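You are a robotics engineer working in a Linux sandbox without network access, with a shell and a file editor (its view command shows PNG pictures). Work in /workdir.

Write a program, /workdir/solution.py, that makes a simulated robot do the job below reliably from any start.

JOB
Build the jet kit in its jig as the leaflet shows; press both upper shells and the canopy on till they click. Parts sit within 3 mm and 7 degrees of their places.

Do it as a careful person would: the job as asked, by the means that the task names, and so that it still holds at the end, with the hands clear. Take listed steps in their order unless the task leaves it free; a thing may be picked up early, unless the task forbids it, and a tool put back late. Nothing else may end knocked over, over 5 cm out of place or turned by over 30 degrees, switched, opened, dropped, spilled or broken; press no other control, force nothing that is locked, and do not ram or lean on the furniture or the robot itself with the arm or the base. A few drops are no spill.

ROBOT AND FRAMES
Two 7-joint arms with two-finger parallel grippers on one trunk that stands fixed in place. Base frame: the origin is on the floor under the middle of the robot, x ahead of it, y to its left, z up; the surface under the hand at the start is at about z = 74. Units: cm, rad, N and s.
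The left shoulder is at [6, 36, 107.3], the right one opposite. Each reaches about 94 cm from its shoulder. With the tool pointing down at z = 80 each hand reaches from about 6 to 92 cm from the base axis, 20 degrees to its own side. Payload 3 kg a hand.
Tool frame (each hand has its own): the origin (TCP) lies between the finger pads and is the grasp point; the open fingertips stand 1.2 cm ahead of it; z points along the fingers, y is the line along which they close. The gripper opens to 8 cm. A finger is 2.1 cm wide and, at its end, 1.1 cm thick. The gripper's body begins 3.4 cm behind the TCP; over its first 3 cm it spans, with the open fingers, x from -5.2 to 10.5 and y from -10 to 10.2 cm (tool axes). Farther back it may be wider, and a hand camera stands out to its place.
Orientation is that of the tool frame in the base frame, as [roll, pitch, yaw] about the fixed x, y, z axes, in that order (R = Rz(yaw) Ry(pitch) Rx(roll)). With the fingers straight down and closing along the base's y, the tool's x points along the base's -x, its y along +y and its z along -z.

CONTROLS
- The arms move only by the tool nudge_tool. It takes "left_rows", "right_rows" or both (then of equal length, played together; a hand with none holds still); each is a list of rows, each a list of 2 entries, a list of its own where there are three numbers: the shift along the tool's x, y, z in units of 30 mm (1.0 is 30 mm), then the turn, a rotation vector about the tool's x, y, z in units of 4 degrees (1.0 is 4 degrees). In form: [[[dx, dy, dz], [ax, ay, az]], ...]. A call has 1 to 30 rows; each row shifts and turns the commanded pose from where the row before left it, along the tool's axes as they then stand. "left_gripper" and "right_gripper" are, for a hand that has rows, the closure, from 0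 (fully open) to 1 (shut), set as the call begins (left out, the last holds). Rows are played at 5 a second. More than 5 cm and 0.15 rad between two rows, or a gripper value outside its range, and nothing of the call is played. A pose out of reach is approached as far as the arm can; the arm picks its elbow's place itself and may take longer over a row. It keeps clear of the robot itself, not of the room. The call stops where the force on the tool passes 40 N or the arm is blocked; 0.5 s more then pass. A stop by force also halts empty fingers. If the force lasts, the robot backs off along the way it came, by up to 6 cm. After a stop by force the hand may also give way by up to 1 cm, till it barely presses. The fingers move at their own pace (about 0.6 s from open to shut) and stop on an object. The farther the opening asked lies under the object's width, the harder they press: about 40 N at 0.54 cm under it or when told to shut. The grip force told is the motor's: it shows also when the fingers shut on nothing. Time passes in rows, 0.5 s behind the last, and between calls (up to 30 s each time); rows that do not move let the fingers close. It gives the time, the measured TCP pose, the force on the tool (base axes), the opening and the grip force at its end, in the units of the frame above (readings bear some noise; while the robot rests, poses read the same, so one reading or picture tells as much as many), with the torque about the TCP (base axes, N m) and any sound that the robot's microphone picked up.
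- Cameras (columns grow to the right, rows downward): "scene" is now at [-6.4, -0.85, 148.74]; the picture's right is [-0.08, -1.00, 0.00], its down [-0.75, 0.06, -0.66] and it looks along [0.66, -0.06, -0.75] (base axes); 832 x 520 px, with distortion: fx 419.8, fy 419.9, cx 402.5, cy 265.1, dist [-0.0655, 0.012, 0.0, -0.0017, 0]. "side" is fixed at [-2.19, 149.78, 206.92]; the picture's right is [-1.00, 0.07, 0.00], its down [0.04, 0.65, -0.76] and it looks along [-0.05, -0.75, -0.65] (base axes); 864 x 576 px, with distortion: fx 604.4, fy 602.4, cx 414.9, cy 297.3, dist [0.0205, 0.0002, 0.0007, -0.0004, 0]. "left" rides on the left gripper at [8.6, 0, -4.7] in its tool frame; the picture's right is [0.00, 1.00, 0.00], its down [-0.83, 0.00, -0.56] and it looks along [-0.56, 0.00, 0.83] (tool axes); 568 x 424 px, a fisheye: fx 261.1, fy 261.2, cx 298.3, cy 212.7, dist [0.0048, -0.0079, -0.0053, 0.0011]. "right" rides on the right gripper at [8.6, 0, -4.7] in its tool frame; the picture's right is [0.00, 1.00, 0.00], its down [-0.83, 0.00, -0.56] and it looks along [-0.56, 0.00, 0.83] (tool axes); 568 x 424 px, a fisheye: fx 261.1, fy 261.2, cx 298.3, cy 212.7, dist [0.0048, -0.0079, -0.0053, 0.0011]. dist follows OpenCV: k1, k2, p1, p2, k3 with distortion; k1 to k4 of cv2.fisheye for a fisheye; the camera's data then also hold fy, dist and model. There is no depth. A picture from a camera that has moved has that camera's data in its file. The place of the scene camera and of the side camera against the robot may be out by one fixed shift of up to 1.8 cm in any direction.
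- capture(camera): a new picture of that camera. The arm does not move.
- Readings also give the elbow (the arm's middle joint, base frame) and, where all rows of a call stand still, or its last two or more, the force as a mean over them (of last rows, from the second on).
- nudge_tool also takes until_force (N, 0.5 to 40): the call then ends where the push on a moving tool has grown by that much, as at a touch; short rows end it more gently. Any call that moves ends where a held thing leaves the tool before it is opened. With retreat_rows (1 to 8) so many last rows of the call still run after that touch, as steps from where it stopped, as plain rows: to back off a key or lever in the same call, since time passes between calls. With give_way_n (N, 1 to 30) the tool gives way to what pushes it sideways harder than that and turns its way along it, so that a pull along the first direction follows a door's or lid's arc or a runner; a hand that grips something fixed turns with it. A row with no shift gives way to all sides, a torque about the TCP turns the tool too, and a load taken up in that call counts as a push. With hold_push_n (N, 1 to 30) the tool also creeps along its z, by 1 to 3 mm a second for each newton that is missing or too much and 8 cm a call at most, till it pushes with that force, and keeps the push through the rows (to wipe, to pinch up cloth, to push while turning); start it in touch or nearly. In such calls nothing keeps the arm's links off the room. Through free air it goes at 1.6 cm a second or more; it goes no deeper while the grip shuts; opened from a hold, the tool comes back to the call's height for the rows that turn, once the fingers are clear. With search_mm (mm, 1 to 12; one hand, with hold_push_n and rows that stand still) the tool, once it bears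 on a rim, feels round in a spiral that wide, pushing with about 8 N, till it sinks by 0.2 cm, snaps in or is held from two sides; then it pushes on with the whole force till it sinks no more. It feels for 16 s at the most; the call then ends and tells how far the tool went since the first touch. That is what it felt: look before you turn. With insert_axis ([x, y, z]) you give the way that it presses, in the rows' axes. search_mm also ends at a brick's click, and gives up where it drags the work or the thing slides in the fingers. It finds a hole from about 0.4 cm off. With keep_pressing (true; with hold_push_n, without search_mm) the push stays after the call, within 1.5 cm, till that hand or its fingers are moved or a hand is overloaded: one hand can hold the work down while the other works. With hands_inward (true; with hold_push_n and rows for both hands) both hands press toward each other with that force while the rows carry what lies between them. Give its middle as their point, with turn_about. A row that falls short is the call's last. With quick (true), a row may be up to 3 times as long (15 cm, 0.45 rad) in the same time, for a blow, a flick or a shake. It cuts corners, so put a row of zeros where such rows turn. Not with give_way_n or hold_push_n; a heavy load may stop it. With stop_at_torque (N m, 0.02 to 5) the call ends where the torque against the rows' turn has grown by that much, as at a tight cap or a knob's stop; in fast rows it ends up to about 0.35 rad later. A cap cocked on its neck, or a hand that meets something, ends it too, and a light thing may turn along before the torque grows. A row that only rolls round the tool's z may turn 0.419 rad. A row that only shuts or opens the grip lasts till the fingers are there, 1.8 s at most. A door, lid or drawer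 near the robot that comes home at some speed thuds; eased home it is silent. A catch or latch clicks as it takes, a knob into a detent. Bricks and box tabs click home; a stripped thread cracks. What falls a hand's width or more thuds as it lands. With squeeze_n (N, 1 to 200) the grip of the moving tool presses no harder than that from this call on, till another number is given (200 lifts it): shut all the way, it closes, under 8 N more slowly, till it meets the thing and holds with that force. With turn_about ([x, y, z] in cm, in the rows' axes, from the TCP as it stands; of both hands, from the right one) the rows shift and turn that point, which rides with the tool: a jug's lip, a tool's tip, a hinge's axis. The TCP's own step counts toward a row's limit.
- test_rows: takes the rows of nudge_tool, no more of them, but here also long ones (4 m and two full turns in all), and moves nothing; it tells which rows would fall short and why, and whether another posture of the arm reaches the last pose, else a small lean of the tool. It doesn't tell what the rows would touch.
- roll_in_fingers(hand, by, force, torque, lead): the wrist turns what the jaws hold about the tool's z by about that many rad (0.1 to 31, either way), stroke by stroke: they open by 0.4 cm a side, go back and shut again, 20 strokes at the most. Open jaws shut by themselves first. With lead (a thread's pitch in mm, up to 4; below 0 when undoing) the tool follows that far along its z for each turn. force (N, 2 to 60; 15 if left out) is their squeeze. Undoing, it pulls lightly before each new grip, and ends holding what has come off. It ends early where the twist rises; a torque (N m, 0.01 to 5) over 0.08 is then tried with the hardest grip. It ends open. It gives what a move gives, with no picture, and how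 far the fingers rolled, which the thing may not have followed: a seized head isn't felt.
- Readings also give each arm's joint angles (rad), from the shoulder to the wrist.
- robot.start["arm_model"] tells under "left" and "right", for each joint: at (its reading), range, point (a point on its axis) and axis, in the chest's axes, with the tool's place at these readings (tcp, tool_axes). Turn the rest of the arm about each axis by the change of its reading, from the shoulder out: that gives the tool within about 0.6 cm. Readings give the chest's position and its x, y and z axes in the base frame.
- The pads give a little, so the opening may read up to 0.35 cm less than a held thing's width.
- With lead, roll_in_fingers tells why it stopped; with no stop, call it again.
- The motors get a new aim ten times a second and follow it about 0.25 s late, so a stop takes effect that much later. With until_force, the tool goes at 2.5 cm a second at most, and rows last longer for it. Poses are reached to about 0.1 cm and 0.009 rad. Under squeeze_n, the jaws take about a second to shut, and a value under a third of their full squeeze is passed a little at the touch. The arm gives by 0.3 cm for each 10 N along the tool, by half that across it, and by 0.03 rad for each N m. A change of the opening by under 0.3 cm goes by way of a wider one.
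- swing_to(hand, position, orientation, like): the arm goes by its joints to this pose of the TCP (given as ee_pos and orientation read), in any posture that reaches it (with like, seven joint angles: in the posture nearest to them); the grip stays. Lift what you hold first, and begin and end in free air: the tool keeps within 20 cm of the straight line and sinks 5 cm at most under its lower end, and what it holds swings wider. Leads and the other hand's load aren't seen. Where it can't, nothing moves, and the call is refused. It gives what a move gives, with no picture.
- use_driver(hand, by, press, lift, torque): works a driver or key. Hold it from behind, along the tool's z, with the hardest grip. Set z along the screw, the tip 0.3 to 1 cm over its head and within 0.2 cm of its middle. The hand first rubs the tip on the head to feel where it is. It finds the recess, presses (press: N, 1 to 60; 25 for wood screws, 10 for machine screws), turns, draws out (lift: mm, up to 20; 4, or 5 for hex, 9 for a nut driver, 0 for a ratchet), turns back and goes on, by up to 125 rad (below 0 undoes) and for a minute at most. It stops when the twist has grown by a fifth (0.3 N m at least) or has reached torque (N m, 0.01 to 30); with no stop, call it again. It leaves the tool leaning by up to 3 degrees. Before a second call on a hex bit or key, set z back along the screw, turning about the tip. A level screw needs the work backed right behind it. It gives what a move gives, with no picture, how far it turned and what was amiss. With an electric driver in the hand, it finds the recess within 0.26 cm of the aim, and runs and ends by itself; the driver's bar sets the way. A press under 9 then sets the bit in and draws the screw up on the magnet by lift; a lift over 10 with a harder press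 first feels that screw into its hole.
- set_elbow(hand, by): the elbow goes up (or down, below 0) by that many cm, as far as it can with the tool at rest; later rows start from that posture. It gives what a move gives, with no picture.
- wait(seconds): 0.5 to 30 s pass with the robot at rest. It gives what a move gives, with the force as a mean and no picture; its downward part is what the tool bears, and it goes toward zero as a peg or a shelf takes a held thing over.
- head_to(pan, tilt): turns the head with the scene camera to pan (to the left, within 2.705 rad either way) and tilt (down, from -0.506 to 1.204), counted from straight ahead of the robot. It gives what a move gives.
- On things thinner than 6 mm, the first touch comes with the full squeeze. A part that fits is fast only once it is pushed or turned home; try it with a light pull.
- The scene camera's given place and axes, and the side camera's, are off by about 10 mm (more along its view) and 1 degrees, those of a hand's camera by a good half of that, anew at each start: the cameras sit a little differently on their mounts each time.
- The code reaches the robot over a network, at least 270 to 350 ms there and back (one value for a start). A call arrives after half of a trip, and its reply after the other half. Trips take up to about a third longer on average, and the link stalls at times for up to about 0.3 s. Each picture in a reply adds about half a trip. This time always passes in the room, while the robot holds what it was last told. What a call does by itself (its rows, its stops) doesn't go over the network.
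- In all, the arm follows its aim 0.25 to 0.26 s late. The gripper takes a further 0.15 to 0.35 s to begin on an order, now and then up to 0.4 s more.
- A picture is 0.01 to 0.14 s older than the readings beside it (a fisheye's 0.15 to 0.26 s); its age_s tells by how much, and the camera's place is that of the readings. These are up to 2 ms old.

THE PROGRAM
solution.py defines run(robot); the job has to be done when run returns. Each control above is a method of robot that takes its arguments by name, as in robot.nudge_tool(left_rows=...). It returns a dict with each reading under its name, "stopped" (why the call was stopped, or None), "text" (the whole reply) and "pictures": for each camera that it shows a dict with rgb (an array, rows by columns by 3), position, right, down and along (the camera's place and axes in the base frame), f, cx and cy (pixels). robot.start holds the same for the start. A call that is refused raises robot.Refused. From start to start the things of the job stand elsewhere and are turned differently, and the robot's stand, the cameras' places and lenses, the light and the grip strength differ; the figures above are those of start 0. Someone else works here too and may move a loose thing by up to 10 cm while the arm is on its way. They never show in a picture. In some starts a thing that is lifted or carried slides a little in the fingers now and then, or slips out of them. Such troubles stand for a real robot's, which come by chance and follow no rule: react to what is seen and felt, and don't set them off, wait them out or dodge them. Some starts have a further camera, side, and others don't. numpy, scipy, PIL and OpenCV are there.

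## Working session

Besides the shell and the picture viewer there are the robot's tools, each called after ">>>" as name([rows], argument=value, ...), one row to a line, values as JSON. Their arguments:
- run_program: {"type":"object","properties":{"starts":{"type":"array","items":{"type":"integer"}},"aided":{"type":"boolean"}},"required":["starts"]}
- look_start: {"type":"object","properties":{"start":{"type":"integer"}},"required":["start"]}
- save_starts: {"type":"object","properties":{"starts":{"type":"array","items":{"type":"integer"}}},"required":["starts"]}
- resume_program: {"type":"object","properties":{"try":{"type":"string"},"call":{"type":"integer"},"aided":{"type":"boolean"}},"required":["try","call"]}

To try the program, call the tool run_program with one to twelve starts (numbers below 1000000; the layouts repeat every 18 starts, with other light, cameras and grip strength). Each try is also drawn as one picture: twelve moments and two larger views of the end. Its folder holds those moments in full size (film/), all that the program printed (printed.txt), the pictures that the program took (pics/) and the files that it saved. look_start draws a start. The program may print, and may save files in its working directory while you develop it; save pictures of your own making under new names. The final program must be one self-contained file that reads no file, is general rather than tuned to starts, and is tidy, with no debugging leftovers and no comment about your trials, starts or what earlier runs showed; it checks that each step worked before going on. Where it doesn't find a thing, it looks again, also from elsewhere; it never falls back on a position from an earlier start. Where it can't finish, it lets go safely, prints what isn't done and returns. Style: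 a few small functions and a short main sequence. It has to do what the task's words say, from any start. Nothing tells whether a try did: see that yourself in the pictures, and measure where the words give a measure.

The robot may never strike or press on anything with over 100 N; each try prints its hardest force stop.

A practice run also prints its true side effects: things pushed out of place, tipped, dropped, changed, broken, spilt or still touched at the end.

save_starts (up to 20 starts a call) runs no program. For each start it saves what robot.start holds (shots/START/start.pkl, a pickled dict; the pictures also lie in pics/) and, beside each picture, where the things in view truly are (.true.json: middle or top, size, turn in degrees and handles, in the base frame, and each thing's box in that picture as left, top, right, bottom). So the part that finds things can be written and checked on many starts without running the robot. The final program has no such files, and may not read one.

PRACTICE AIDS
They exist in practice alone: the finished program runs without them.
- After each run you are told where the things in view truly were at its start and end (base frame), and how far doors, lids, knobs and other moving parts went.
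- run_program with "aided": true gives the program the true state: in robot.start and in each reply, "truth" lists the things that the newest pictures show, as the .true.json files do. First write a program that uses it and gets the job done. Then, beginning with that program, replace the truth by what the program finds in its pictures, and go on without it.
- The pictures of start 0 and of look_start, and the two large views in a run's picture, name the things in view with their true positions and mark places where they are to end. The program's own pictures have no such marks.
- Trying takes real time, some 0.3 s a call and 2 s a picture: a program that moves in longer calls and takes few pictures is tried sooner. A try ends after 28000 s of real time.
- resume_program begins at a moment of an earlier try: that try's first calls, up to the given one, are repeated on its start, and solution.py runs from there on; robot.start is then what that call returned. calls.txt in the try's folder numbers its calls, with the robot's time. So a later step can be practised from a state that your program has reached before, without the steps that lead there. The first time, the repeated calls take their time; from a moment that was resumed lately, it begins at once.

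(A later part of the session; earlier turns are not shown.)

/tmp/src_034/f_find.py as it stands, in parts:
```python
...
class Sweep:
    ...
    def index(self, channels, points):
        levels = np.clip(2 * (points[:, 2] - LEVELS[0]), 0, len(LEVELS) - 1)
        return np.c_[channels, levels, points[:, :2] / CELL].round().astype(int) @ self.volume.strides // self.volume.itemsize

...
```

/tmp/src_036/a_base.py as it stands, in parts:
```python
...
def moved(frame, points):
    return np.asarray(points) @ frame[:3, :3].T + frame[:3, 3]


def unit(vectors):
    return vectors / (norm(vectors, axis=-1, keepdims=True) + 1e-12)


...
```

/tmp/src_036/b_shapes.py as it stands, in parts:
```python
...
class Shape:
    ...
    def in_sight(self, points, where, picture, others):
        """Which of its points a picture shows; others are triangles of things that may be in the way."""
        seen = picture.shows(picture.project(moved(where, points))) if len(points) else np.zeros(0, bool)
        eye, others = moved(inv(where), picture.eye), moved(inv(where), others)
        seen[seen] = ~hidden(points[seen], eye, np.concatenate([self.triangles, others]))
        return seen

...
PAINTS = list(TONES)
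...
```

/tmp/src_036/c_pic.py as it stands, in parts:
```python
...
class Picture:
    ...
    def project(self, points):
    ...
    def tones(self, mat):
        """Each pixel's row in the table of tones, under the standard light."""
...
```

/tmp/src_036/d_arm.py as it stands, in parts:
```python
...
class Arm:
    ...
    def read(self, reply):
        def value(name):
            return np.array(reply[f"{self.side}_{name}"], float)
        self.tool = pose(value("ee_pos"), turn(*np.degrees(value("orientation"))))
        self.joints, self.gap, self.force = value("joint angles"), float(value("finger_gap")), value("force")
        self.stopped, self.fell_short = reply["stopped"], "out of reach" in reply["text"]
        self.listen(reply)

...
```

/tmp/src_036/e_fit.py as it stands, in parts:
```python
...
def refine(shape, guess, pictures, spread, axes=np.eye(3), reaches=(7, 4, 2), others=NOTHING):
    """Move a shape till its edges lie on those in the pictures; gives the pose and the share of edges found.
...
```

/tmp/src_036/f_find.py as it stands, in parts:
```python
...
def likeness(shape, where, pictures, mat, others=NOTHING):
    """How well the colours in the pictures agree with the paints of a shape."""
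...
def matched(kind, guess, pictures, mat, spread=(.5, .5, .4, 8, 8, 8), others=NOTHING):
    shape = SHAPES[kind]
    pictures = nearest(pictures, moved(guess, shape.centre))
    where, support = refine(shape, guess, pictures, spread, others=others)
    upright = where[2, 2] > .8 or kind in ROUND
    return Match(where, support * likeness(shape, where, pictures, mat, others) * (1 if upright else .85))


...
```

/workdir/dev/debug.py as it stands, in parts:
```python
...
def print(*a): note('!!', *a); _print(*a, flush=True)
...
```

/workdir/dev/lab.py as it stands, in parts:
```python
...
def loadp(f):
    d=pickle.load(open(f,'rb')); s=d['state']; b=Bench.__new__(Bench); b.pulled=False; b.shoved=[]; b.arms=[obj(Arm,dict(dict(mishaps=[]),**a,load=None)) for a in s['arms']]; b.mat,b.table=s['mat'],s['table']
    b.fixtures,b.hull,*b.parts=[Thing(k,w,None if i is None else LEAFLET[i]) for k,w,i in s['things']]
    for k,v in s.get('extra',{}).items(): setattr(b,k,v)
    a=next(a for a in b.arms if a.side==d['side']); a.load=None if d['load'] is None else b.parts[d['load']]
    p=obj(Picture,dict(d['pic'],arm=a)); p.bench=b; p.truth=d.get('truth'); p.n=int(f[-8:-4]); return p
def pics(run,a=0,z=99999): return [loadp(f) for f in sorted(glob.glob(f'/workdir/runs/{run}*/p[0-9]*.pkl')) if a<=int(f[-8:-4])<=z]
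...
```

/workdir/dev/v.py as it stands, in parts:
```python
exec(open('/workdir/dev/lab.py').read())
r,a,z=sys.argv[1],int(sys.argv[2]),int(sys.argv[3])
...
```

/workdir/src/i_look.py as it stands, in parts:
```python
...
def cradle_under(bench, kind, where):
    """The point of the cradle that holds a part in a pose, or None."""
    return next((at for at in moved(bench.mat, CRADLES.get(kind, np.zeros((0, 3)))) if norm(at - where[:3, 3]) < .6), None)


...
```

```bash
cd /workdir; sed -n 1,110p src/b_shapes.py; sed -n 245,291p src/b_shapes.py; cat dev/debug.py dev/drops.py dev/flips.py
```

```text
# ---------------------------------------------------------------- shapes

def loft(rings, paint, capped=True):
    """A body through rings of points, as corners and painted faces; paint may differ from ring to ring."""
    rings = np.array(rings, float)
    count, size = rings.shape[:2]
    paints = [paint] * count if isinstance(paint, str) else paint
    faces = [([i * size + j, i * size + (j + 1) % size, (i + 1) * size + (j + 1) % size, (i + 1) * size + j], paints[i])
             for i in range(count - 1) for j in range(size)]
    if capped:
        faces += [(list(range(size)), paints[0]), (list(range((count - 1) * size, count * size)), paints[-1])]
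    return rings.reshape(-1, 3), faces


def oblong(x, y, length, width, z):
    return [(x + a * length / 2, y + b * width / 2, z) for a, b in ((-1, -1), (1, -1), (1, 1), (-1, 1))]


def block(x, y, length, width, bottom, top, paint):
    return loft([oblong(x, y, length, width, z) for z in (bottom, top)], paint)


def pocket(x, y, outer, inner, bottom, top, paint, floor=None):
    return loft([oblong(x, y, *outer, bottom), oblong(x, y, *outer, top), oblong(x, y, *inner, top),
                 oblong(x, y, *inner, floor or bottom)], paint, capped=False)


def plate(outline, half_width, paint):
    return loft([[(x, y, z) for x, z in outline] for y in (-half_width, half_width)], paint)


def turned(profile, paint, y=0, z=0):
    angles = np.arange(20) * np.pi / 10
    return loft([np.c_[np.full(20, x), y + r * np.cos(angles), z + r * np.sin(angles)] for x, r in profile], paint)


def arch(x, half_width, height, roundness, base=0, sweep=(0, 180), count=13):
    angles = np.radians(np.linspace(*sweep, count))
    return [(x, half_width * np.sign(c) * abs(c) ** roundness, base + height * abs(s) ** roundness)
            for c, s in zip(np.cos(angles), np.sin(angles))]


def aerofoil(lead, trail, half_thickness):
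    return [(lead + u * (trail - lead), v * half_thickness)
            for u, v in ((0, 0), (.27, 1), (.65, 1), (1, 0), (.65, -1), (.27, -1))]


def mirrored(bodies):
    return [(corners * (1, -1, 1), faces) for corners, faces in bodies]


def both_sides(*bodies):
    return list(bodies) + mirrored(bodies)


def hidden(points, eye, triangles):
    """Which points have a triangle between them and the eye."""
    a, b, c = (triangles - eye).astype(np.float32).transpose(1, 0, 2)
    rays, normal = (points - eye).astype(np.float32), np.cross(b - a, c - a)
    depth = dot(normal, a)
    covered = rays @ (normal * np.sign(depth)[:, None]).T * .996 > np.abs(depth)
    for start, end in ((a, b), (b, c), (c, a)):
        covered &= rays @ (np.cross(start, end - start) * np.sign(depth)[:, None]).T > 0
    return covered.any(1)


class Shape:
    """Bodies as triangles, as points along their edges and as painted points on their skin."""

    def __init__(self, bodies, spacing=.2):
        polygons = [(corners[face], paint) for corners, faces in bodies for face, paint in faces]
        self.triangles = np.array([(p[0], p[i], p[i + 1]) for p, _ in polygons for i in range(1, len(p) - 1)])
        self.corners = np.vstack([corners for corners, _ in bodies])
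        self.sample_skin([paint for p, paint in polygons for _ in p[2:]], 1.5 * spacing)
        self.sample_edges(bodies, spacing)
        self.centre = self.skin.mean(0)
        self.radius = norm(self.corners - self.centre, axis=1).max()
        self.cloud = np.vstack([self.skin, self.edges[::2]])

    def sample_skin(self, paints, spacing):
        a, b, c = self.triangles.transpose(1, 0, 2)
        normals = np.cross(b - a, c - a)
        area = np.cumsum(norm(normals, axis=1)) / 2
        which = np.searchsorted(area, np.arange(spacing ** 2 / 2, area[-1], spacing ** 2))
        shares = np.outer(np.arange(len(which)), (.7549, .5698)) % 1
        shares = np.where(shares.sum(1, keepdims=True) > 1, 1 - shares, shares)
        self.skin = a[which] + shares[:, :1] * (b - a)[which] + shares[:, 1:] * (c - a)[which]
        self.normals, self.paints = unit(normals[which]), np.array([PAINTS.index(paint) for paint in paints])[which]

    def sample_edges(self, bodies, spacing):
        rows = []
        for corners, faces in bodies:
            beside = {}
            for face, paint in faces:
                for ends in zip(face, face[1:] + face[:1]):
                    beside.setdefault(tuple(sorted(ends)), []).append((corners[face].mean(0), paint))
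            for (i, j), sides in beside.items():
                length, along = norm(corners[j] - corners[i]), unit(corners[j] - corners[i])
                flanks = np.array([sides[0][0], sides[-1][0]]) - corners[i]
                flanks = unit(flanks - np.outer(flanks @ along, along))
                sharp = flanks[0] @ flanks[1] > -.8 or sides[0][1] != sides[-1][1]
                count = max(1, round(length / spacing)) * (length > .06)
                rows += [(*(corners[i] + along * length * (k + .5) / count), *along, *flanks.ravel(), length / count, sharp)
                         for k in range(count)]
        self.edges, self.along, self.flank, self.other_flank, rest = np.split(np.array(rows), [3, 6, 9, 12], 1)
        self.lengths, self.sharp = rest[:, 0], rest[:, 1] > 0

    def outline(self, eye):


def fin_bodies():
    blade = [[(x, y, z) for x, y in aerofoil(lead, trail, t)] for lead, trail, t, z in ((-2.59, 2.63, .2, .93), (1.55, 3.82, .12, 5.82))]
    return [loft(blade, "rust"), block(0, 0, 3.1, .34, 0, .93, "rust"),
            plate([(-.53, 2.23), (1.49, 2.23), (1.75, 2.97), (.05, 2.97)], .21, "wood")]


def wing_bodies():
    stations = ((0, -3.54, 3.9, .41), (4, -1.64, 4.71, .4), (10.41, 2.1, 5.75, .16), (11.42, 2.68, 5.91, .14))
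    return [loft([[(x, y, z) for x, z in aerofoil(lead, trail, t)] for y, lead, trail, t in stations], ["grey", "grey", "orange"])]


def engine_bodies():
    profile = [(-3.32, .82), (-3.07, 1), (-1.2, 1), (-1.15, .9), (-.45, .9), (.2, 1), (3.04, 1), (3.32, .85)]
    return [turned(profile, ["steel"] * 3 + ["brass"] * 4)]


def nozzle_bodies():
    return [turned([(1.5, .66), (0, .66), (0, 1.12), (1.08, 1.15), (2.59, .9), (2.59, .85), (1.6, .7)], "iron")]


def nose_bodies():
    return [turned([(-1.5, .75), (0, .75), (0, 1.7), (-1.1, 1.64), (-2.2, 1.46), (-3.3, 1.11), (-4.4, .64), (-5.1, .24),
                    (-5.4, .04)], "black")]


SHAPES = {
    "hull": Shape(hull_bodies(), .3), "fixtures": Shape(fixture_bodies(), .3),
    "ballast": Shape([block(0, 0, 1.54, 1.73, 0, 1.51, "steel")], .12), "tub": Shape(tub_bodies()),
    "seat": Shape(seat_bodies(), .12), "intake": Shape(intake_bodies(), .15), "engine": Shape(engine_bodies()),
    "tailplane": Shape(tailplane_bodies(), .25), "spar": Shape(spar_bodies(), .25),
    "front shell": Shape(front_shell_bodies(), .25), "rear shell": Shape(rear_shell_bodies(), .35),
    "fin": Shape(fin_bodies()), "canopy": Shape(canopy_bodies()), "nozzle": Shape(nozzle_bodies(), .15),
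    "nose cone": Shape(nose_bodies()),
    "starboard wing": Shape(wing_bodies(), .25), "port wing": Shape(mirrored(wing_bodies()), .25)}


ROUND = ("engine", "nozzle", "nose cone")


@cache
def symmetries(kind):
    """The turns that leave a part as it was, other than the roll of a round one."""
    flips = {"ballast": [(0, 0, 180), (180, 0, 0), (0, 180, 0)], "spar": [(0, 0, 180)]}.get(kind, [])
    middle = pose((0, 0, SHAPES[kind].corners[:, 2].max() / 2))
    return [np.eye(4)] + [middle @ pose(axes=turn(*flip)) @ inv(middle) for flip in flips]


# ---- development only
import pickle, time, os
np.set_printoptions(precision=2, suppress=True, linewidth=200)
DBG = dict(calls=0, pics=0, truth=None, bench=None, t=0)
def fmt(x):
    if isinstance(x, Match): return f"q{x.quality:.2f}"
    if isinstance(x, Plan):
        a, g = x.stations()[:2]; f = lambda T: f"{np.degrees(np.arccos(-T[2,2])):.0f}"
        return f"{x.arm.side} w{x.grip.width:.1f} tcp{x.grip.tool[:3,3]} lean{f(a)}/{f(g)} c{x.cost:.1f} from{moved(inv(DBG['bench'].mat),x.start[:3,3]).round(1)}"
    if isinstance(x, np.ndarray) and x.shape == (6,): return "[" + " ".join(f"{v:.2f}" for v in x[:3]) + "|" + " ".join(f"{v:.1f}" for v in np.degrees(x[3:])) + "]"
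    if isinstance(x, np.ndarray) and x.shape == (3,): return "(" + " ".join(f"{v:.1f}" for v in x) + ")"
    if isinstance(x, float): return f"{x:.2f}"
    return str(x)
_print = print
def note(*a):
    with open('notes.txt', 'a') as f: _print(f"{DBG['calls']}", *map(fmt, a), file=f)
def print(*a): note('!!', *a); _print(*a, flush=True)
SKIP = ()
class Spy:
    def __init__(s, r): s.r = r; s.start = r.start; s.Refused = r.Refused
    def __getattr__(s, n):
        f = getattr(s.r, n)
        def g(**k):
            r = f(**k); DBG['calls'] += 1
            if n == 'capture': DBG['pics'] += 1
            if r.get('truth'): DBG['truth'] = r['truth']
            t = r['text']
            if n != 'capture':
                sd = [s for s in ('left', 'right') if s + '_rows' in k or k.get('hand') == s] or ['left']; s_ = sd[0]
                with open('replies.txt', 'a') as o: _print(DBG['calls'], r.get('time_s'), n[:5], s_[0], len(k.get(s_ + '_rows', [])), {a: (round(b, 2) if isinstance(b, float) else b) for a, b in k.items() if isinstance(b, (int, float))}, r.get(s_ + '_ee_pos'), r.get(s_ + '_mean force') or r.get(s_ + '_force'), r.get(s_ + '_moment'), r.get(s_ + '_finger_gap'), '|', ' '.join(l for l in t.splitlines() if not l.startswith(('left_', 'right_', 'left joints allow', 'right joints allow', 'stops so far', 'chest', 'head pan', 'time_s', 'truth')))[:260], file=o)
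            if 'heard' in t: note('HEARD', [l for l in t.splitlines() if 'heard' in l])
            if 'out of reach' in t: note('SHORT', [l for l in t.splitlines() if 'out of reach' in l][0][-110:])
            if r.get('stopped') and 'until_force' not in k: note('STOP', n, r['stopped'], t.split('time_s')[0][:300])
            return r
        return g
def freeze(b):
    arms = [{k: v for k, v in vars(a).items() if k not in ('robot', 'load', 'plan', 'imprint')} for a in b.arms]
    th = lambda t: (t.kind, t.where, LEAFLET.index(t.step) if t.step else None)
    return dict(arms=arms, mat=b.mat, table=b.table, things=[th(t) for t in [b.fixtures, b.hull, *b.parts]], calls=DBG['calls'], sounds=list(b.sounds), extra=dict(pulled=b.pulled))
def thaw(robot, d):
    b = _Bench.__new__(_Bench); b.robot = robot; b.arms = []; b.doubt = None; b.shoved = []; b.sounds = list(d.get('sounds', []))
    for a in d['arms']:
        o = Arm.__new__(Arm); o.__dict__.update(dict(mishaps=[]) | a, robot=robot, sounds=b.sounds, load=None, plan=None, imprint=None); b.arms.append(o)
    b.mat, b.table = d['mat'], d['table']; vars(b).update(d.get('extra', dict(pulled=False)))
    b.fixtures, b.hull, *b.parts = [Thing(k, w, None if i is None else LEAFLET[i]) for k, w, i in d['things']]
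    DBG['calls'] = d['calls']
    for a in b.arms: a.play([STILL] * 2); a.aim = a.tool
    return b
_fit, _survey, _run, _Bench, _sits, _picture = fit, survey, run, Bench, inspect, Arm.picture
TRUE = {'nose ballast': 'ballast', 'cockpit tub': 'tub', 'ejection seat': 'seat', 'air intake': 'intake', 'spar carrier': 'spar', 'jet engine': 'engine',
        'exhaust nozzle': 'nozzle', 'tail fin': 'fin', 'starboard kit wing': 'starboard wing', 'port kit wing': 'port wing'}
def true_offset(thing, where=None):
    where = thing.where if where is None else where
    c = moved(where, (thing.shape.corners.min(0) + thing.shape.corners.max(0)) / 2)
    T = [t for t in DBG['truth'] or [] if TRUE.get(t['name'], t['name']) == thing.kind]
    if not T: return ''
    t = min(T, key=lambda t: norm(np.array(t['centre']) - c))
    dy = (t['yaw'] - np.degrees(np.arctan2(where[1, 0], where[0, 0])) + 180) % 360 - 180
    return f"TRUE{where[:3,:3].T @ (np.array(t['centre']) - c)} dyaw{dy:.0f} tilt{t['tilt']}/{np.degrees(np.arccos(min(1, where[2,2]))):.0f}"
def picture(arm):
    p = _picture(arm); b = DBG['bench']
    pickle.dump(dict(pic={k: v for k, v in vars(p).items() if k not in ('arm',)}, side=arm.side, state=freeze(b), held=arm.held, truth=DBG['truth'], load=arm.load and b.parts.index(arm.load)), open(f"p{DBG['calls']:04d}.pkl", 'wb'))
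    if arm.load and DBG['truth']: note('  inhand', true_offset(arm.load, p.tool @ arm.held))
    return p
Arm.picture = picture
def inspect(b, thing, step, **k):
    ok = _sits(b, thing, step, **k); note('=>', 'OK' if ok else 'NOT', step.kind, true_offset(thing, b.place(step)), f"cpu{time.process_time():.0f} real{time.time()-DBG['t']:.0f}"); return ok
_locate = locate
def locate(b, thing):
    _locate(b, thing); note('  located', true_offset(thing))
def fit(b, step):
    i = LEAFLET.index(step)
    if any(t.step is step for t in b.parts): return
    if i >= STOP_AT: raise Trouble('dev stop')
    if i in SKIP: return
    pickle.dump(freeze(b), open(f's{i:02d}.pkl', 'wb')); note('---', i, step.kind); _fit(b, step)
def survey(b):
    if RESUME: return True
    _survey(b); note('mat', b.mat[:3, 3].round(2).tolist(), difference(b.mat, b.hull.where), 'missing', [t.kind for t in b.parts if t.where is None]); return True
_recover = recover
def recover(b):
    import traceback, sys
    if not isinstance(sys.exception(), Trouble): note('EXC', traceback.format_exc()[-900:])
    _recover(b)
def run(robot):
    global Bench
    DBG['t'] = time.time(); robot = Spy(robot)
    b = DBG['bench'] = thaw(robot, pickle.load(open(RESUME, 'rb'))) if RESUME else _Bench(robot)
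    Bench = lambda r: b
    try: _run(robot)
    finally: note('end', f"rss{__import__('resource').getrusage(0).ru_maxrss//1024} pics{DBG['pics']} cpu{time.process_time():.0f} real{time.time()-DBG['t']:.0f}")

# ---- development only: let go of each part once on its way, to practise the recovery
START = int(re.findall(r'start(\d+)', os.getcwd())[-1])
RNG = np.random.default_rng(START)
SKIP, STOP_AT = (range(8), 99) if START % 2 else ((), 10)
TODROP = set(range(10, 20) if START % 2 else range(10))
exec(globals().get('DROPSETUP', ''))
_travel, _dfit = _Bench.travel, fit
def travel(b, arm, target, **options):
    if arm.load and DBG.get('step') in TODROP:
        TODROP.discard(DBG['step']); _follow = arm.follow
        def follow(path, **k):
            del arm.follow
            i = int(RNG.integers(0, max(1, len(path) - 4)))
            if i: arm.play_i = None; _follow(path[:i], rest=0)
            _follow(path[i:i + 4], rest=0, opening=min(8, arm.gap + 1.2)); arm.set_fingers(0)
            note('DROP', arm.load.kind, f'{i}/{len(path)}', moved(inv(b.mat) @ arm.tool @ arm.held, arm.load.shape.centre), arm.gap)
            raise Trouble('I let go')
        arm.follow = follow
    return _travel(b, arm, target, **options)
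_Bench.travel = travel
def fit(b, step):
    i = DBG['step'] = LEAFLET.index(step)
    if i in DBG.setdefault('failed', set()) or step.host != 'hull' and not b.host(step).step: return
    try: _dfit(b, step)
    except Trouble as t:
        if 'dev stop' in str(t): raise
        note('FAIL', step.kind, t); DBG['failed'].add(i)
        with suppress(Trouble): recover(b)

# ---- development only: lay some parts upside down first
def flip(b, thing):
    locate(b, thing); rest = min(rests(thing.kind), key=lambda r: r[2, 2]); fake = Step(thing.kind, (0, 0, 0), 0)
    for goal in open_places(b, thing, thing.where, rest)[:4]:
        b.place = lambda s: goal if s is fake else _Bench.place(b, s)
        relay = relay_plans(b, thing, fake); del b.place
        if relay:
            note('FLIP', *relay); pick(b, thing, relay[0]); hand_over(b, relay[0].arm, relay[1]); put_down(b, relay[1].arm, goal); return True
    note('NOFLIP'); return True
_ffit = fit
def fit(b, step):
    i = LEAFLET.index(step)
    if i in TOFLIP:
        TOFLIP.discard(i); persist(b, 2, flip, next(t for t in b.parts if t.kind == step.kind and not t.step))
    _ffit(b, step)
```

```bash
cd /workdir; grep -n -A14 "^TONES" src/a_base.py; cat > /tmp/f1.py <<'E'
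exec(open('/workdir/dev/lab.py').read())
for run,a,z,guess in (('038_start15',483,487,(26.8,-2.8)),('038_start15',511,516,(23,1)),('038_start7',247,252,(29.4,-1.9)),('038_start12',227,232,(27.3,2.5)),('038_start15',141,146,(26.7,-.6))):
    P=pics(run,a,z); b=P[-1].bench
    th=next(t for t in b.parts if t.kind=='fin' and not t.step and t.where is not None and abs(t.where[2,2])<.5)
    m=matched('fin',th.where,P,b.mat); S=SHAPES['fin']
    w,sup=refine(S,m.where,P,(.1,.1,.1,1,1,1),reaches=(4,2))
    print(run,len(P),m.quality,'sup',sup,'like',likeness(S,w,P,b.mat))
    for p in P:
        sel=S.in_sight(S.skin,w,p,NOTHING); c,r=p.project(moved(w,S.skin[sel])).round().astype(int).T
        t=np.array(np.unravel_index(p.tones(b.mat)[r,c],TONE_COUNT)).T*TONE_STEP+TONE_LOW
        print('   ',np.median(t[S.paints[sel]==PAINTS.index('rust')],0),np.median(t[S.paints[sel]==PAINTS.index('wood')],0))
E
OMP_NUM_THREADS=1 python3 /tmp/f1.py
```

```text
038_start15 3 0.1816054136878839 sup 0.5499570376812986 like 0.38586221753094163
    [ 4.9   0.56 -0.54] [ 5.5   0.13 -0.17]
    [ 5.    0.58 -0.64] [ 5.5   0.16 -0.2 ]
    [ 4.9   0.62 -0.72] [ 5.4   0.11 -0.18]
038_start15 3 0.15118800104061034 sup 0.5744699417540935 like 0.31119159501759014
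    [ 5.1   0.55 -0.59] [ 5.6   0.08 -0.17]
    [ 5.    0.59 -0.67] [ 5.6   0.11 -0.17]
    [ 5.    0.55 -0.53] [ 5.55  0.06 -0.16]
038_start7 3 0.1668101460075533 sup 0.6470934273127904 like 0.3037818386565676
    [ 5.1   0.46 -0.47] [ 5.6   0.01 -0.11]
    [ 5.1   0.44 -0.65] [ 5.6  -0.05 -0.08]
    [ 4.7   0.64 -0.83] [ 5.3   0.06 -0.17]
038_start12 3 0.22205512502008373 sup 0.5762566203774759 like 0.4582179710658178
    [ 4.9   0.53 -0.5 ] [ 5.4   0.1  -0.16]
    [ 4.6   0.61 -0.78] [ 5.2   0.11 -0.18]
    [ 4.8   0.59 -0.75] [ 5.4   0.05 -0.17]
038_start15 3 0.2823549788318538 sup 0.6047505017794509 like 0.5477035021405974
    [ 4.6   0.59 -0.62] [ 5.    0.1  -0.21]
    [ 4.6   0.62 -0.64] [ 5.1   0.17 -0.24]
    [ 4.8   0.65 -0.75] [ 5.4   0.11 -0.18]
```

```bash
cd /workdir; cat src/a_base.py | sed -n 1,85p; sed -n 108,135p src/b_shapes.py
```

```text
"""Build the swing-wing trainer kit in its jig.

The hand cameras are calibrated on the grid of the cutting mat. Each part is found by matching its
shape to pictures, gripped where the hand has room both at the part and at its place, measured again
in the fingers, eased in by touch, and looked at afterwards. Lengths are in cm, angles in degrees.
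A part's frame has x aft, y to starboard and z up; the jet's and the mat's have z = 0 on the mat.
"""
import itertools
import re
from contextlib import suppress
from dataclasses import dataclass
from functools import cache, cached_property

import cv2
import numpy as np
from numpy.linalg import inv, norm
from scipy.spatial import ConvexHull, KDTree
from scipy.spatial.transform import Rotation

cv2.setNumThreads(1)


class Trouble(Exception):
    """A step did not work out."""


class Lost(Trouble):
    """A part was sought everywhere in vain."""


class NoRoom(Trouble):
    """No hand can take any of the poses that would do."""


# ---------------------------------------------------------------- poses

@cache
def turn(x=0, y=0, z=0):
    return Rotation.from_euler("xyz", (x, y, z), degrees=True).as_matrix()


def pose(at=(0, 0, 0), axes=np.eye(3)):
    result = np.eye(4)
    result[:3, :3], result[:3, 3] = axes, at
    return result


def twist(step):
    """The pose for a shift and a rotation vector (rad)."""
    return pose(step[:3], Rotation.from_rotvec(step[3:]).as_matrix())


def difference(start, end):
    """The shift and rotation vector that lead from one pose to another, in the axes of the first."""
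    step = inv(start) @ end
    return np.r_[step[:3, 3], Rotation.from_matrix(step[:3, :3]).as_rotvec()]


def shifted(frame, by):
    return pose(frame[:3, 3] + by, frame[:3, :3])


def between(start, end, count):
    step = difference(start, end)
    return [start @ twist(step * share) for share in np.linspace(0, 1, count + 1)[1:]]


def moved(frame, points):
    return np.asarray(points) @ frame[:3, :3].T + frame[:3, 3]


def unit(vectors):
    return vectors / (norm(vectors, axis=-1, keepdims=True) + 1e-12)


def dot(a, b):
    return np.einsum("...i,...i", a, b)


def lattice(*axes):
    return np.stack(np.meshgrid(*axes, indexing="ij"), -1).astype(float)


UP = np.array([0.0, 0.0, 1.0])
FINGERS_DOWN = turn(y=180)
        self.lengths, self.sharp = rest[:, 0], rest[:, 1] > 0

    def outline(self, eye):
        """Which edge points lie on a contour as seen from the eye."""
        across = np.cross(self.edges - eye, self.along)
        return dot(across, self.flank) * dot(across, self.other_flank) > 0

    def in_sight(self, points, where, picture, others):
        """Which of its points a picture shows; others are triangles of things that may be in the way."""
        seen = picture.shows(picture.project(moved(where, points))) if len(points) else np.zeros(0, bool)
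        eye, others = moved(inv(where), picture.eye), moved(inv(where), others)
        seen[seen] = ~hidden(points[seen], eye, np.concatenate([self.triangles, others]))
        return seen

    def visible_edges(self, where, picture, others):
        """Edge points in sight, about three pixels apart, with their directions and how surely each shows."""
        eye = moved(inv(where), picture.eye)
        contour, offsets = self.outline(eye), self.edges - eye
        angles = self.lengths * norm(np.cross(self.along, unit(offsets)), axis=1) / norm(offsets, axis=1)
        chosen = np.flatnonzero(np.diff(np.cumsum(angles * picture.focal[0] * (contour | self.sharp)) // 3, prepend=0))
        chosen = chosen[self.in_sight(self.edges[chosen], where, picture, others)]
        return self.edges[chosen], self.along[chosen], np.where(contour[chosen], 1, .6)


# Log brightness, log red/green and log blue/green under a standard light, and how much each of them varies.
TONES = {"mat": (4.31, -.40, -.12, .3, .08, .04), "table": (5.05, .05, -.11, .18, .02, .025),
         "grey": (5.1, -.045, 0, .35, .035, .03), "white": (5.2, .01, -.06, .25, .03, .03),
         "cream": (5.34, .03, -.14, .22, .03, .04), "black": (3.7, -.02, -.05, .5, .09, .09),
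```

```bash
cd /workdir; sed -n 135,142p src/b_shapes.py; cat > /tmp/f2.py <<'E'
exec(open('/workdir/dev/lab.py').read())
# tones of the fins in all recent pictures, upright or not
R=[]
for run in sorted(glob.glob('/workdir/runs/03[56]_*')):
    run=os.path.basename(run)
    fs=sorted(glob.glob(f'/workdir/runs/{run}/p[0-9]*.pkl'))[18::9]
    out=[]
    for f in fs:
        p=loadp(f); b=p.bench
        for t in b.parts:
            if t.kind=='fin' and t.where is not None and cradle_under(b,'fin',t.where) is not None and norm(p.eye-t.centre)<22 or t.kind=='fin' and t.step and norm(p.eye-t.centre)<22:
                S=t.shape; sel=S.in_sight(S.skin,t.where,p,NOTHING)&(S.paints==PAINTS.index('rust'))
                if sel.sum()<30: continue
                X=moved(t.where,S.skin[sel]); fc=np.abs(dot(unit(X-p.eye),S.normals[sel]@t.where[:3,:3].T))
                if fc.mean()<.25: continue
                c,r=p.project(X).round().astype(int).T
                out.append(np.median(np.array(np.unravel_index(p.tones(b.mat)[r,c],TONE_COUNT)).T*TONE_STEP+TONE_LOW,0))
    if out: print(run,len(out),np.median(out,0),np.percentile(np.array(out)[:,0],[10,90])); R+=out
E
OMP_NUM_THREADS=1 python3 /tmp/f2.py
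```

```text
         "cream": (5.34, .03, -.14, .22, .03, .04), "black": (3.7, -.02, -.05, .5, .09, .09),
         "olive": (4.3, -.15, -.45, .55, .07, .16), "orange": (4.6, .52, -.55, .4, .17, .22),
         "steel": (4.85, 0, -.08, .6, .07, .06), "brass": (4.3, .31, -.56, .45, .09, .15),
         "iron": (4.1, .06, -.07, .45, .08, .09), "glass": (4.75, -.11, .01, .25, .05, .03),
         "wood": (4.7, .2, -.4, .4, .08, .12), "khaki": (4.19, -.03, -.27, .42, .05, .09),
         "yellow": (4.83, .12, -.54, .3, .07, .15), "rust": (4, .63, -.85, .6, .13, .24)}
PAINTS = list(TONES)
DECK = 2.6
035_start100 14 [ 4.3   0.61 -0.64] [4.1 4.5]
035_start103 3 [ 4.3   0.64 -0.84] [4.14 4.3 ]
035_start104 2 [ 4.35  0.55 -0.63] [4.31 4.39]
035_start91 2 [ 4.33  0.32 -0.31] [4.26 4.39]
035_start92 3 [ 4.2   0.58 -0.62] [4.2  4.36]
035_start94 4 [ 4.2   0.63 -0.69] [3.89 4.44]
035_start95 6 [ 4.25  0.59 -0.69] [3.9 4.4]
036_start113 1 [ 4.    0.59 -0.67] [4. 4.]
036_start114 1 [ 3.7   0.67 -0.95] [3.7 3.7]
036_start119 10 [ 4.    0.61 -0.74] [3.6  4.21]
036_start123 1 [ 4.3   0.56 -0.64] [4.3 4.3]
```

```bash
cd /workdir; grep -vE "review|inhand|located|misfit|wide|rub|settle" runs/038_start6/notes.txt | cut -c1-210 | sed -n '1,175p'
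```

```text
44 found tailplane q0.54
44 found rear shell q0.53
44 found spar q0.58
44 found front shell q0.42
44 found canopy q0.55
44 found tub q0.50
44 found intake q0.56
44 found intake q0.40
44 found seat q0.60
44 found seat q0.44
44 found ballast q0.39
44 mat [65.5, 9.96, 75.0] [-0.03 0.00 -0.04|0.0 -0.0 0.0] missing []
52 close spar q0.58
52 NOFLIP
52 --- 9 spar
59 close rear shell q0.50
65 gap rear shell -0.19 (-0.6 -0.5 0.4) [-0.05 0.03 -0.07|-0.1 -0.1 0.1]
66 held rear shell 1.00 0.52 0.85 [0.07 0.02 0.04|-0.2 -0.3 0.0]
82 close spar q0.67
82 plan left w2.8 tcp[-0.  -0.   2.6] lean0/0 c0.9 from[-23.2  14.7   0. ]
91 gap spar -0.11 (0.6 0.1 -0.4) [-0.01 0.03 -0.01|0.0 -0.3 0.2]
92 held spar 1.00 0.77 0.51 [-0.04 0.05 -0.00|-0.3 0.1 0.1]
95 track spar 146 q0.73 q0.00 
101 touch spar [-0.02 0.00 0.01|0.2 -0.2 -0.2] (-0.2 -0.4 1.1)
109 sits spar q0.48 q0.47 [-0.02 0.03 0.04|-0.1 -0.1 -0.0]
109 => OK spar TRUE[0.03 0.01 0.03] dyaw-180 tilt0/0 cpu77 real266
121 sits spar q0.61 q0.61 [-0.04 0.03 -0.04|-0.2 -0.2 -0.1]
127 close front shell q0.42
127 FLIP left w3.8 tcp[-1.5   0.    2.65] lean0/70 c1.1 from[-34.2 -12.1   0. ] right w3.9 tcp[-0.67  0.   -0.31] lean11/11 c1.7 from[-11.1  -7.9  14.7]
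136 gap front shell -0.06 (-0.2 0.0 -0.5) [-0.01 0.04 0.01|-0.0 0.2 -0.4]
137 held front shell 1.00 0.58 0.53 [0.03 0.03 0.04|0.3 0.2 -0.5]
140 track front shell 236 q0.72 q0.00 
144 meet 0.50 [0.05 0.01 -0.01|0.5 0.3 -0.3]
151 gap front shell -0.11 (-0.8 0.1 0.1) [-0.01 -0.00 -0.00|0.1 -0.2 -0.2]
155 held front shell 1.00 0.48 0.80 [0.01 0.02 -0.06|-0.3 -0.0 0.4]
164 --- 10 front shell
172 close front shell q0.23
186 close front shell q0.23
192 close front shell q0.32
198 close front shell q0.33
198 via front shell left w3.9 tcp[-2.16  0.    0.25] lean31/48 c8.0 from[-11.1  -8.    2.7]
208 gap front shell -0.08 (-0.4 -0.5 -0.3) [0.01 -0.00 -0.02|-0.0 0.1 -0.1]
209 held front shell 1.00 0.42 0.26 [-0.03 -0.00 0.00|0.3 0.3 0.2]
223 close front shell q0.35
237 close front shell q0.25
243 close front shell q0.08
249 close front shell q0.28
249 plan left w3.9 tcp[-1.72  0.    2.5 ] lean60/30 c3.6 from[ -7.  -10.    5.1]
258 gap front shell -0.14 (0.1 0.1 0.1) [0.05 0.08 -0.07|-0.6 -0.1 -0.4]
259 held front shell 1.00 0.52 0.79 [-0.02 0.02 0.02|0.1 0.3 -0.5]
262 track front shell 153 q0.60 q0.59 [-0.01 0.00 -0.00|-0.1 0.1 0.1]
268 touch front shell [-0.06 0.02 2.00|-0.0 0.3 0.1] (0.4 0.3 0.9)
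270 touch front shell [-0.04 -0.02 1.56|0.2 0.7 -0.1] (0.0 -0.8 2.9)
272 touch front shell [-0.02 -0.04 1.52|0.3 0.7 -0.1] (-0.3 0.5 2.5)
274 touch front shell [0.02 -0.03 1.50|0.3 0.7 -0.1] (0.3 -0.5 2.7)
276 touch front shell [-0.02 0.10 1.52|0.3 0.2 0.0] (-0.3 -0.2 1.8)
278 touch front shell [-0.05 0.07 1.52|0.2 0.3 -0.1] (-0.2 -0.4 1.6)
280 touch front shell [-0.06 0.00 1.52|0.2 0.2 -0.0] (0.0 0.4 1.8)
282 touch front shell [-0.05 -0.02 1.52|0.3 0.2 -0.1] (1.2 0.1 1.8)
284 touch front shell [0.11 -0.03 0.75|0.2 -0.0 -0.1] (0.0 -0.2 -0.2)
286 HEARD ['heard: snap']
286 touch front shell [0.03 -0.02 0.05|0.2 -0.1 -0.1] (0.7 -0.8 0.1)
294 sits front shell q0.52 q0.52 [0.07 -0.02 0.04|-0.3 0.1 -0.1]
294 => OK front shell  cpu287 real806
300 close canopy q0.63
300 FLIP left w3.2 tcp[1.72 0.   1.56] lean6/90 c2.0 from[-23.2  -6.5  -0. ] right w3.2 tcp[-0.56  0.   -0.65] lean6/6 c2.5 from[ -9.  -10.   13.8]
310 gap canopy -0.17 (0.8 0.0 0.4) [0.01 -0.02 0.01|0.1 0.3 0.2]
311 held canopy 1.00 0.67 0.92 [-0.01 -0.04 0.01|-0.2 -0.0 -0.1]
314 track canopy 164 q0.54 q0.54 [0.15 -0.02 0.10|-0.2 -1.0 0.5]
318 meet 0.61 [0.02 -0.04 -0.09|-0.3 -2.0 0.1]
327 gap canopy -0.10 (0.1 -0.7 0.0) [0.01 -0.03 0.01|-0.1 0.2 -0.1]
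331 held canopy 1.00 0.56 0.79 [0.02 -0.01 -0.07|-0.1 0.1 0.6]
341 --- 14 canopy
349 close canopy q0.38
363 close canopy q0.41
369 close canopy q0.18
375 close canopy q0.13
375 relay canopy left w3.2 tcp[ 1.67  0.   -0.05] lean12/90 c1.8 from[-9.1 -9.9  1.8] right w3.1 tcp[-0.5   0.    1.74] lean12/12 c2.0 from[-4.  -0.  16.9]
385 gap canopy -0.06 (-0.6 0.0 -0.1) [-0.00 -0.02 -0.03|0.0 0.1 0.2]
386 held canopy 1.00 0.53 0.94 [0.01 0.04 -0.03|0.3 0.1 -0.3]
389 track canopy 207 q0.64 q0.64 [-0.01 -0.00 -0.05|0.2 0.9 0.4]
393 meet 0.59 [-0.02 0.04 -0.05|1.5 -0.3 -0.7]
398 gap canopy -0.10 (0.0 -0.3 -0.9) [0.02 0.02 0.03|0.1 0.2 0.1]
402 held canopy 1.00 0.45 0.39 [-0.01 0.02 0.05|0.6 0.5 -0.1]
404 track canopy 144 q0.68 q0.00 
407 touch canopy [-0.04 0.00 -0.05|0.0 -0.0 -0.0] (-0.2 -0.9 0.6)
408 HEARD ['heard: snap']
408 press canopy [-0.03 0.04 -0.15|0.5 -0.2 -0.1] (0.5 0.0 1.5)
418 sits canopy q0.64 q0.64 [-0.02 0.02 -0.02|0.3 -0.6 0.2]
418 => OK canopy  cpu347 real1020
426 close starboard wing q0.84
426 NOFLIP
426 --- 18 starboard wing
432 spar [-0.06 -0.06 0.00|0.2 0.0 0.0] [-0.04 0.04 -0.05|0.0 -0.1 -0.2]
438 close starboard wing q0.81
438 plan right w6.3 tcp[1.53 4.02 0.66] lean18/18 c2.0 from[39.8  0.5  1.7]
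448 gap starboard wing -0.15 (-0.2 0.0 0.5) [0.01 0.01 0.01|-0.1 0.1 0.0]
449 held starboard wing 1.00 0.88 0.94 [0.02 -0.01 0.01|-0.1 0.1 0.0]
452 track starboard wing 136 q0.82 q0.00 
458 touch starboard wing [-0.05 -0.12 0.04|0.0 0.3 0.3] (1.3 -2.4 1.6)
466 sits starboard wing q0.11 q0.16 [0.14 0.21 -0.81|5.1 -0.6 0.4]
466 => OK starboard wing TRUE[ 0.06 -0.03 -2.05] dyaw1 tilt13/0 cpu373 real1116
466 --- 19 port wing
472 spar [-0.01 0.03 -0.00|1.2 -0.0 -0.5] [-0.04 0.04 0.00|1.2 0.0 -0.4]
478 close port wing q0.84
478 plan right w6.3 tcp[ 1.58 -4.23  0.8 ] lean0/1 c1.4 from[29.8 13.   1.7]
488 gap port wing -0.19 (-0.4 0.3 -0.3) [0.00 0.02 0.04|0.3 0.2 0.2]
489 held port wing 1.00 0.76 0.88 [-0.01 0.05 0.01|-0.2 0.7 -0.1]
493 DROP port wing 4/15 (13.4 -5.2 8.3) 0.00
493 !! Trying again, as I let go.
513 close port wing q0.05
527 close port wing q0.79
533 spar [-0.04 0.00 -0.00|0.1 -0.0 -0.7] [-0.06 0.05 -0.00|1.2 0.0 -1.1]
539 close port wing q0.80
539 shove port wing True (-0.8 -0.6 0.0) (22.7 2.7 2.4)
547 shoved True (-3.9 -3.2 -0.2) (1.1 1.3 2.4)
554 spar [0.00 0.00 0.00|-0.4 -0.0 -1.0] [-0.01 0.04 0.00|0.8 0.0 -2.1]
560 close port wing q0.73
560 plan right w5.8 tcp[ 1.94 -5.06  1.13] lean20/19 c6.3 from[24.1  3.7  0.8]
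574 gap port wing -5.84 (0.3 -2.7 14.6) [0.23 0.06 -0.50|-0.1 0.4 -0.0]
575 !! Trying again, as the fingers did not close on the port wing.
595 close port wing q0.75
601 spar [-0.01 0.00 -0.00|0.5 0.0 0.1] [-0.05 0.04 0.00|1.3 0.1 -2.0]
607 close port wing q0.79
607 plan right w6.2 tcp[ 1.66 -3.94  1.19] lean15/13 c2.8 from[24.5  4.3  0.7]
620 gap port wing -6.22 (-2.0 0.3 11.4) [-0.19 0.06 -0.43|-0.1 -0.4 -0.3]
621 !! Trying again, as the fingers did not close on the port wing.
641 spar [0.01 -0.01 0.00|-0.2 -0.0 -0.2] [-0.01 0.03 0.00|1.1 0.1 -2.2]
647 close port wing q0.74
647 plan left w5.7 tcp[ 2.02 -5.21  1.15] lean26/25 c6.9 from[24.8  4.6  0.8]
662 gap port wing -5.69 (-0.7 0.7 11.0) [0.24 0.18 -0.52|-0.4 0.1 0.2]
663 !! Trying again, as the fingers did not close on the port wing.
683 close port wing q0.73
689 spar [0.01 -0.00 0.00|0.2 0.0 0.3] [-0.04 0.04 0.00|1.3 0.1 -1.9]
695 close port wing q0.73
695 shove port wing True (-0.5 -0.9 0.0) (27.4 0.6 2.4)
700 shoved True (-2.6 -4.4 -1.0) (0.5 -0.2 0.3)
707 spar [-0.02 -0.00 -0.00|-0.1 -0.0 -0.4] [-0.07 0.03 0.00|1.2 0.1 -2.3]
713 close port wing q0.13
727 close port wing q0.82
727 shove port wing True (-0.5 -0.9 0.0) (28.4 0.8 2.3)
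736 shoved True (-0.4 -0.5 -0.4) (-1.6 -0.7 1.6)
743 spar [0.03 0.02 -0.00|0.4 0.0 0.2] [-0.06 0.06 0.00|1.6 0.1 -2.1]
749 close port wing q0.76
749 shove port wing True (-0.5 -0.9 0.0) (26.8 1.3 2.4)
755 shoved True (-2.6 -4.3 -0.3) (0.5 0.6 2.7)
762 spar [0.02 0.02 -0.00|0.7 0.0 0.1] [-0.03 0.08 0.00|2.3 0.1 -2.0]
768 close port wing q0.75
768 plan right w6.0 tcp[ 1.87 -4.42  1.19] lean10/10 c2.6 from[30.2  2.5  0.7]
776 gap port wing -0.15 (0.1 -0.5 0.0) [-0.01 0.02 0.14|-0.1 0.4 -0.3]
777 held port wing 1.00 0.87 0.90 [0.03 0.02 -0.01|0.3 -0.3 -0.4]
780 track port wing 135 q0.83 q0.00 
788 touch port wing [0.16 -0.11 -0.05|0.3 -0.0 -0.1] (0.4 0.4 0.1)
796 sits port wing q0.07 q0.08 [0.03 -0.54 -0.36|-4.4 1.3 -0.2]
796 => NOT port wing TRUE[-1.08 -0.39 -2.65] dyaw-12 tilt27/0 cpu496 real1614
802 close port wing q0.24
816 close port wing q0.30
822 close port wing q0.24
828 close port wing q0.27
834 close port wing q0.27
834 shove port wing True (-0.8 0.6 0.0) (6.2 -9.6 1.9)
842 shoved True (-3.9 3.1 0.2) (-0.2 0.0 3.0)
843 FAIL port wing the port wing could not be fitted
861 sits starboard wing q0.16 q0.25 [0.09 -0.29 0.65|-13.2 -3.8 0.8]
861 !! The starboard wing needs a closer look.
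861 --- 18 starboard wing
875 close port wing q0.77
881 close ballast q0.19
895 close ballast q0.39
901 close starboard wing q0.28
915 close starboard wing q0.45
921 close starboard wing q0.16
927 close starboard wing q0.76
927 plan left w6.1 tcp[1.88 4.54 0.44] lean3/18 c1.4 from[9.8 5.2 3.4]
934 gap starboard wing -0.21 (-0.2 -0.2 -0.1) [0.00 0.04 -0.03|-0.2 -0.0 0.1]
```

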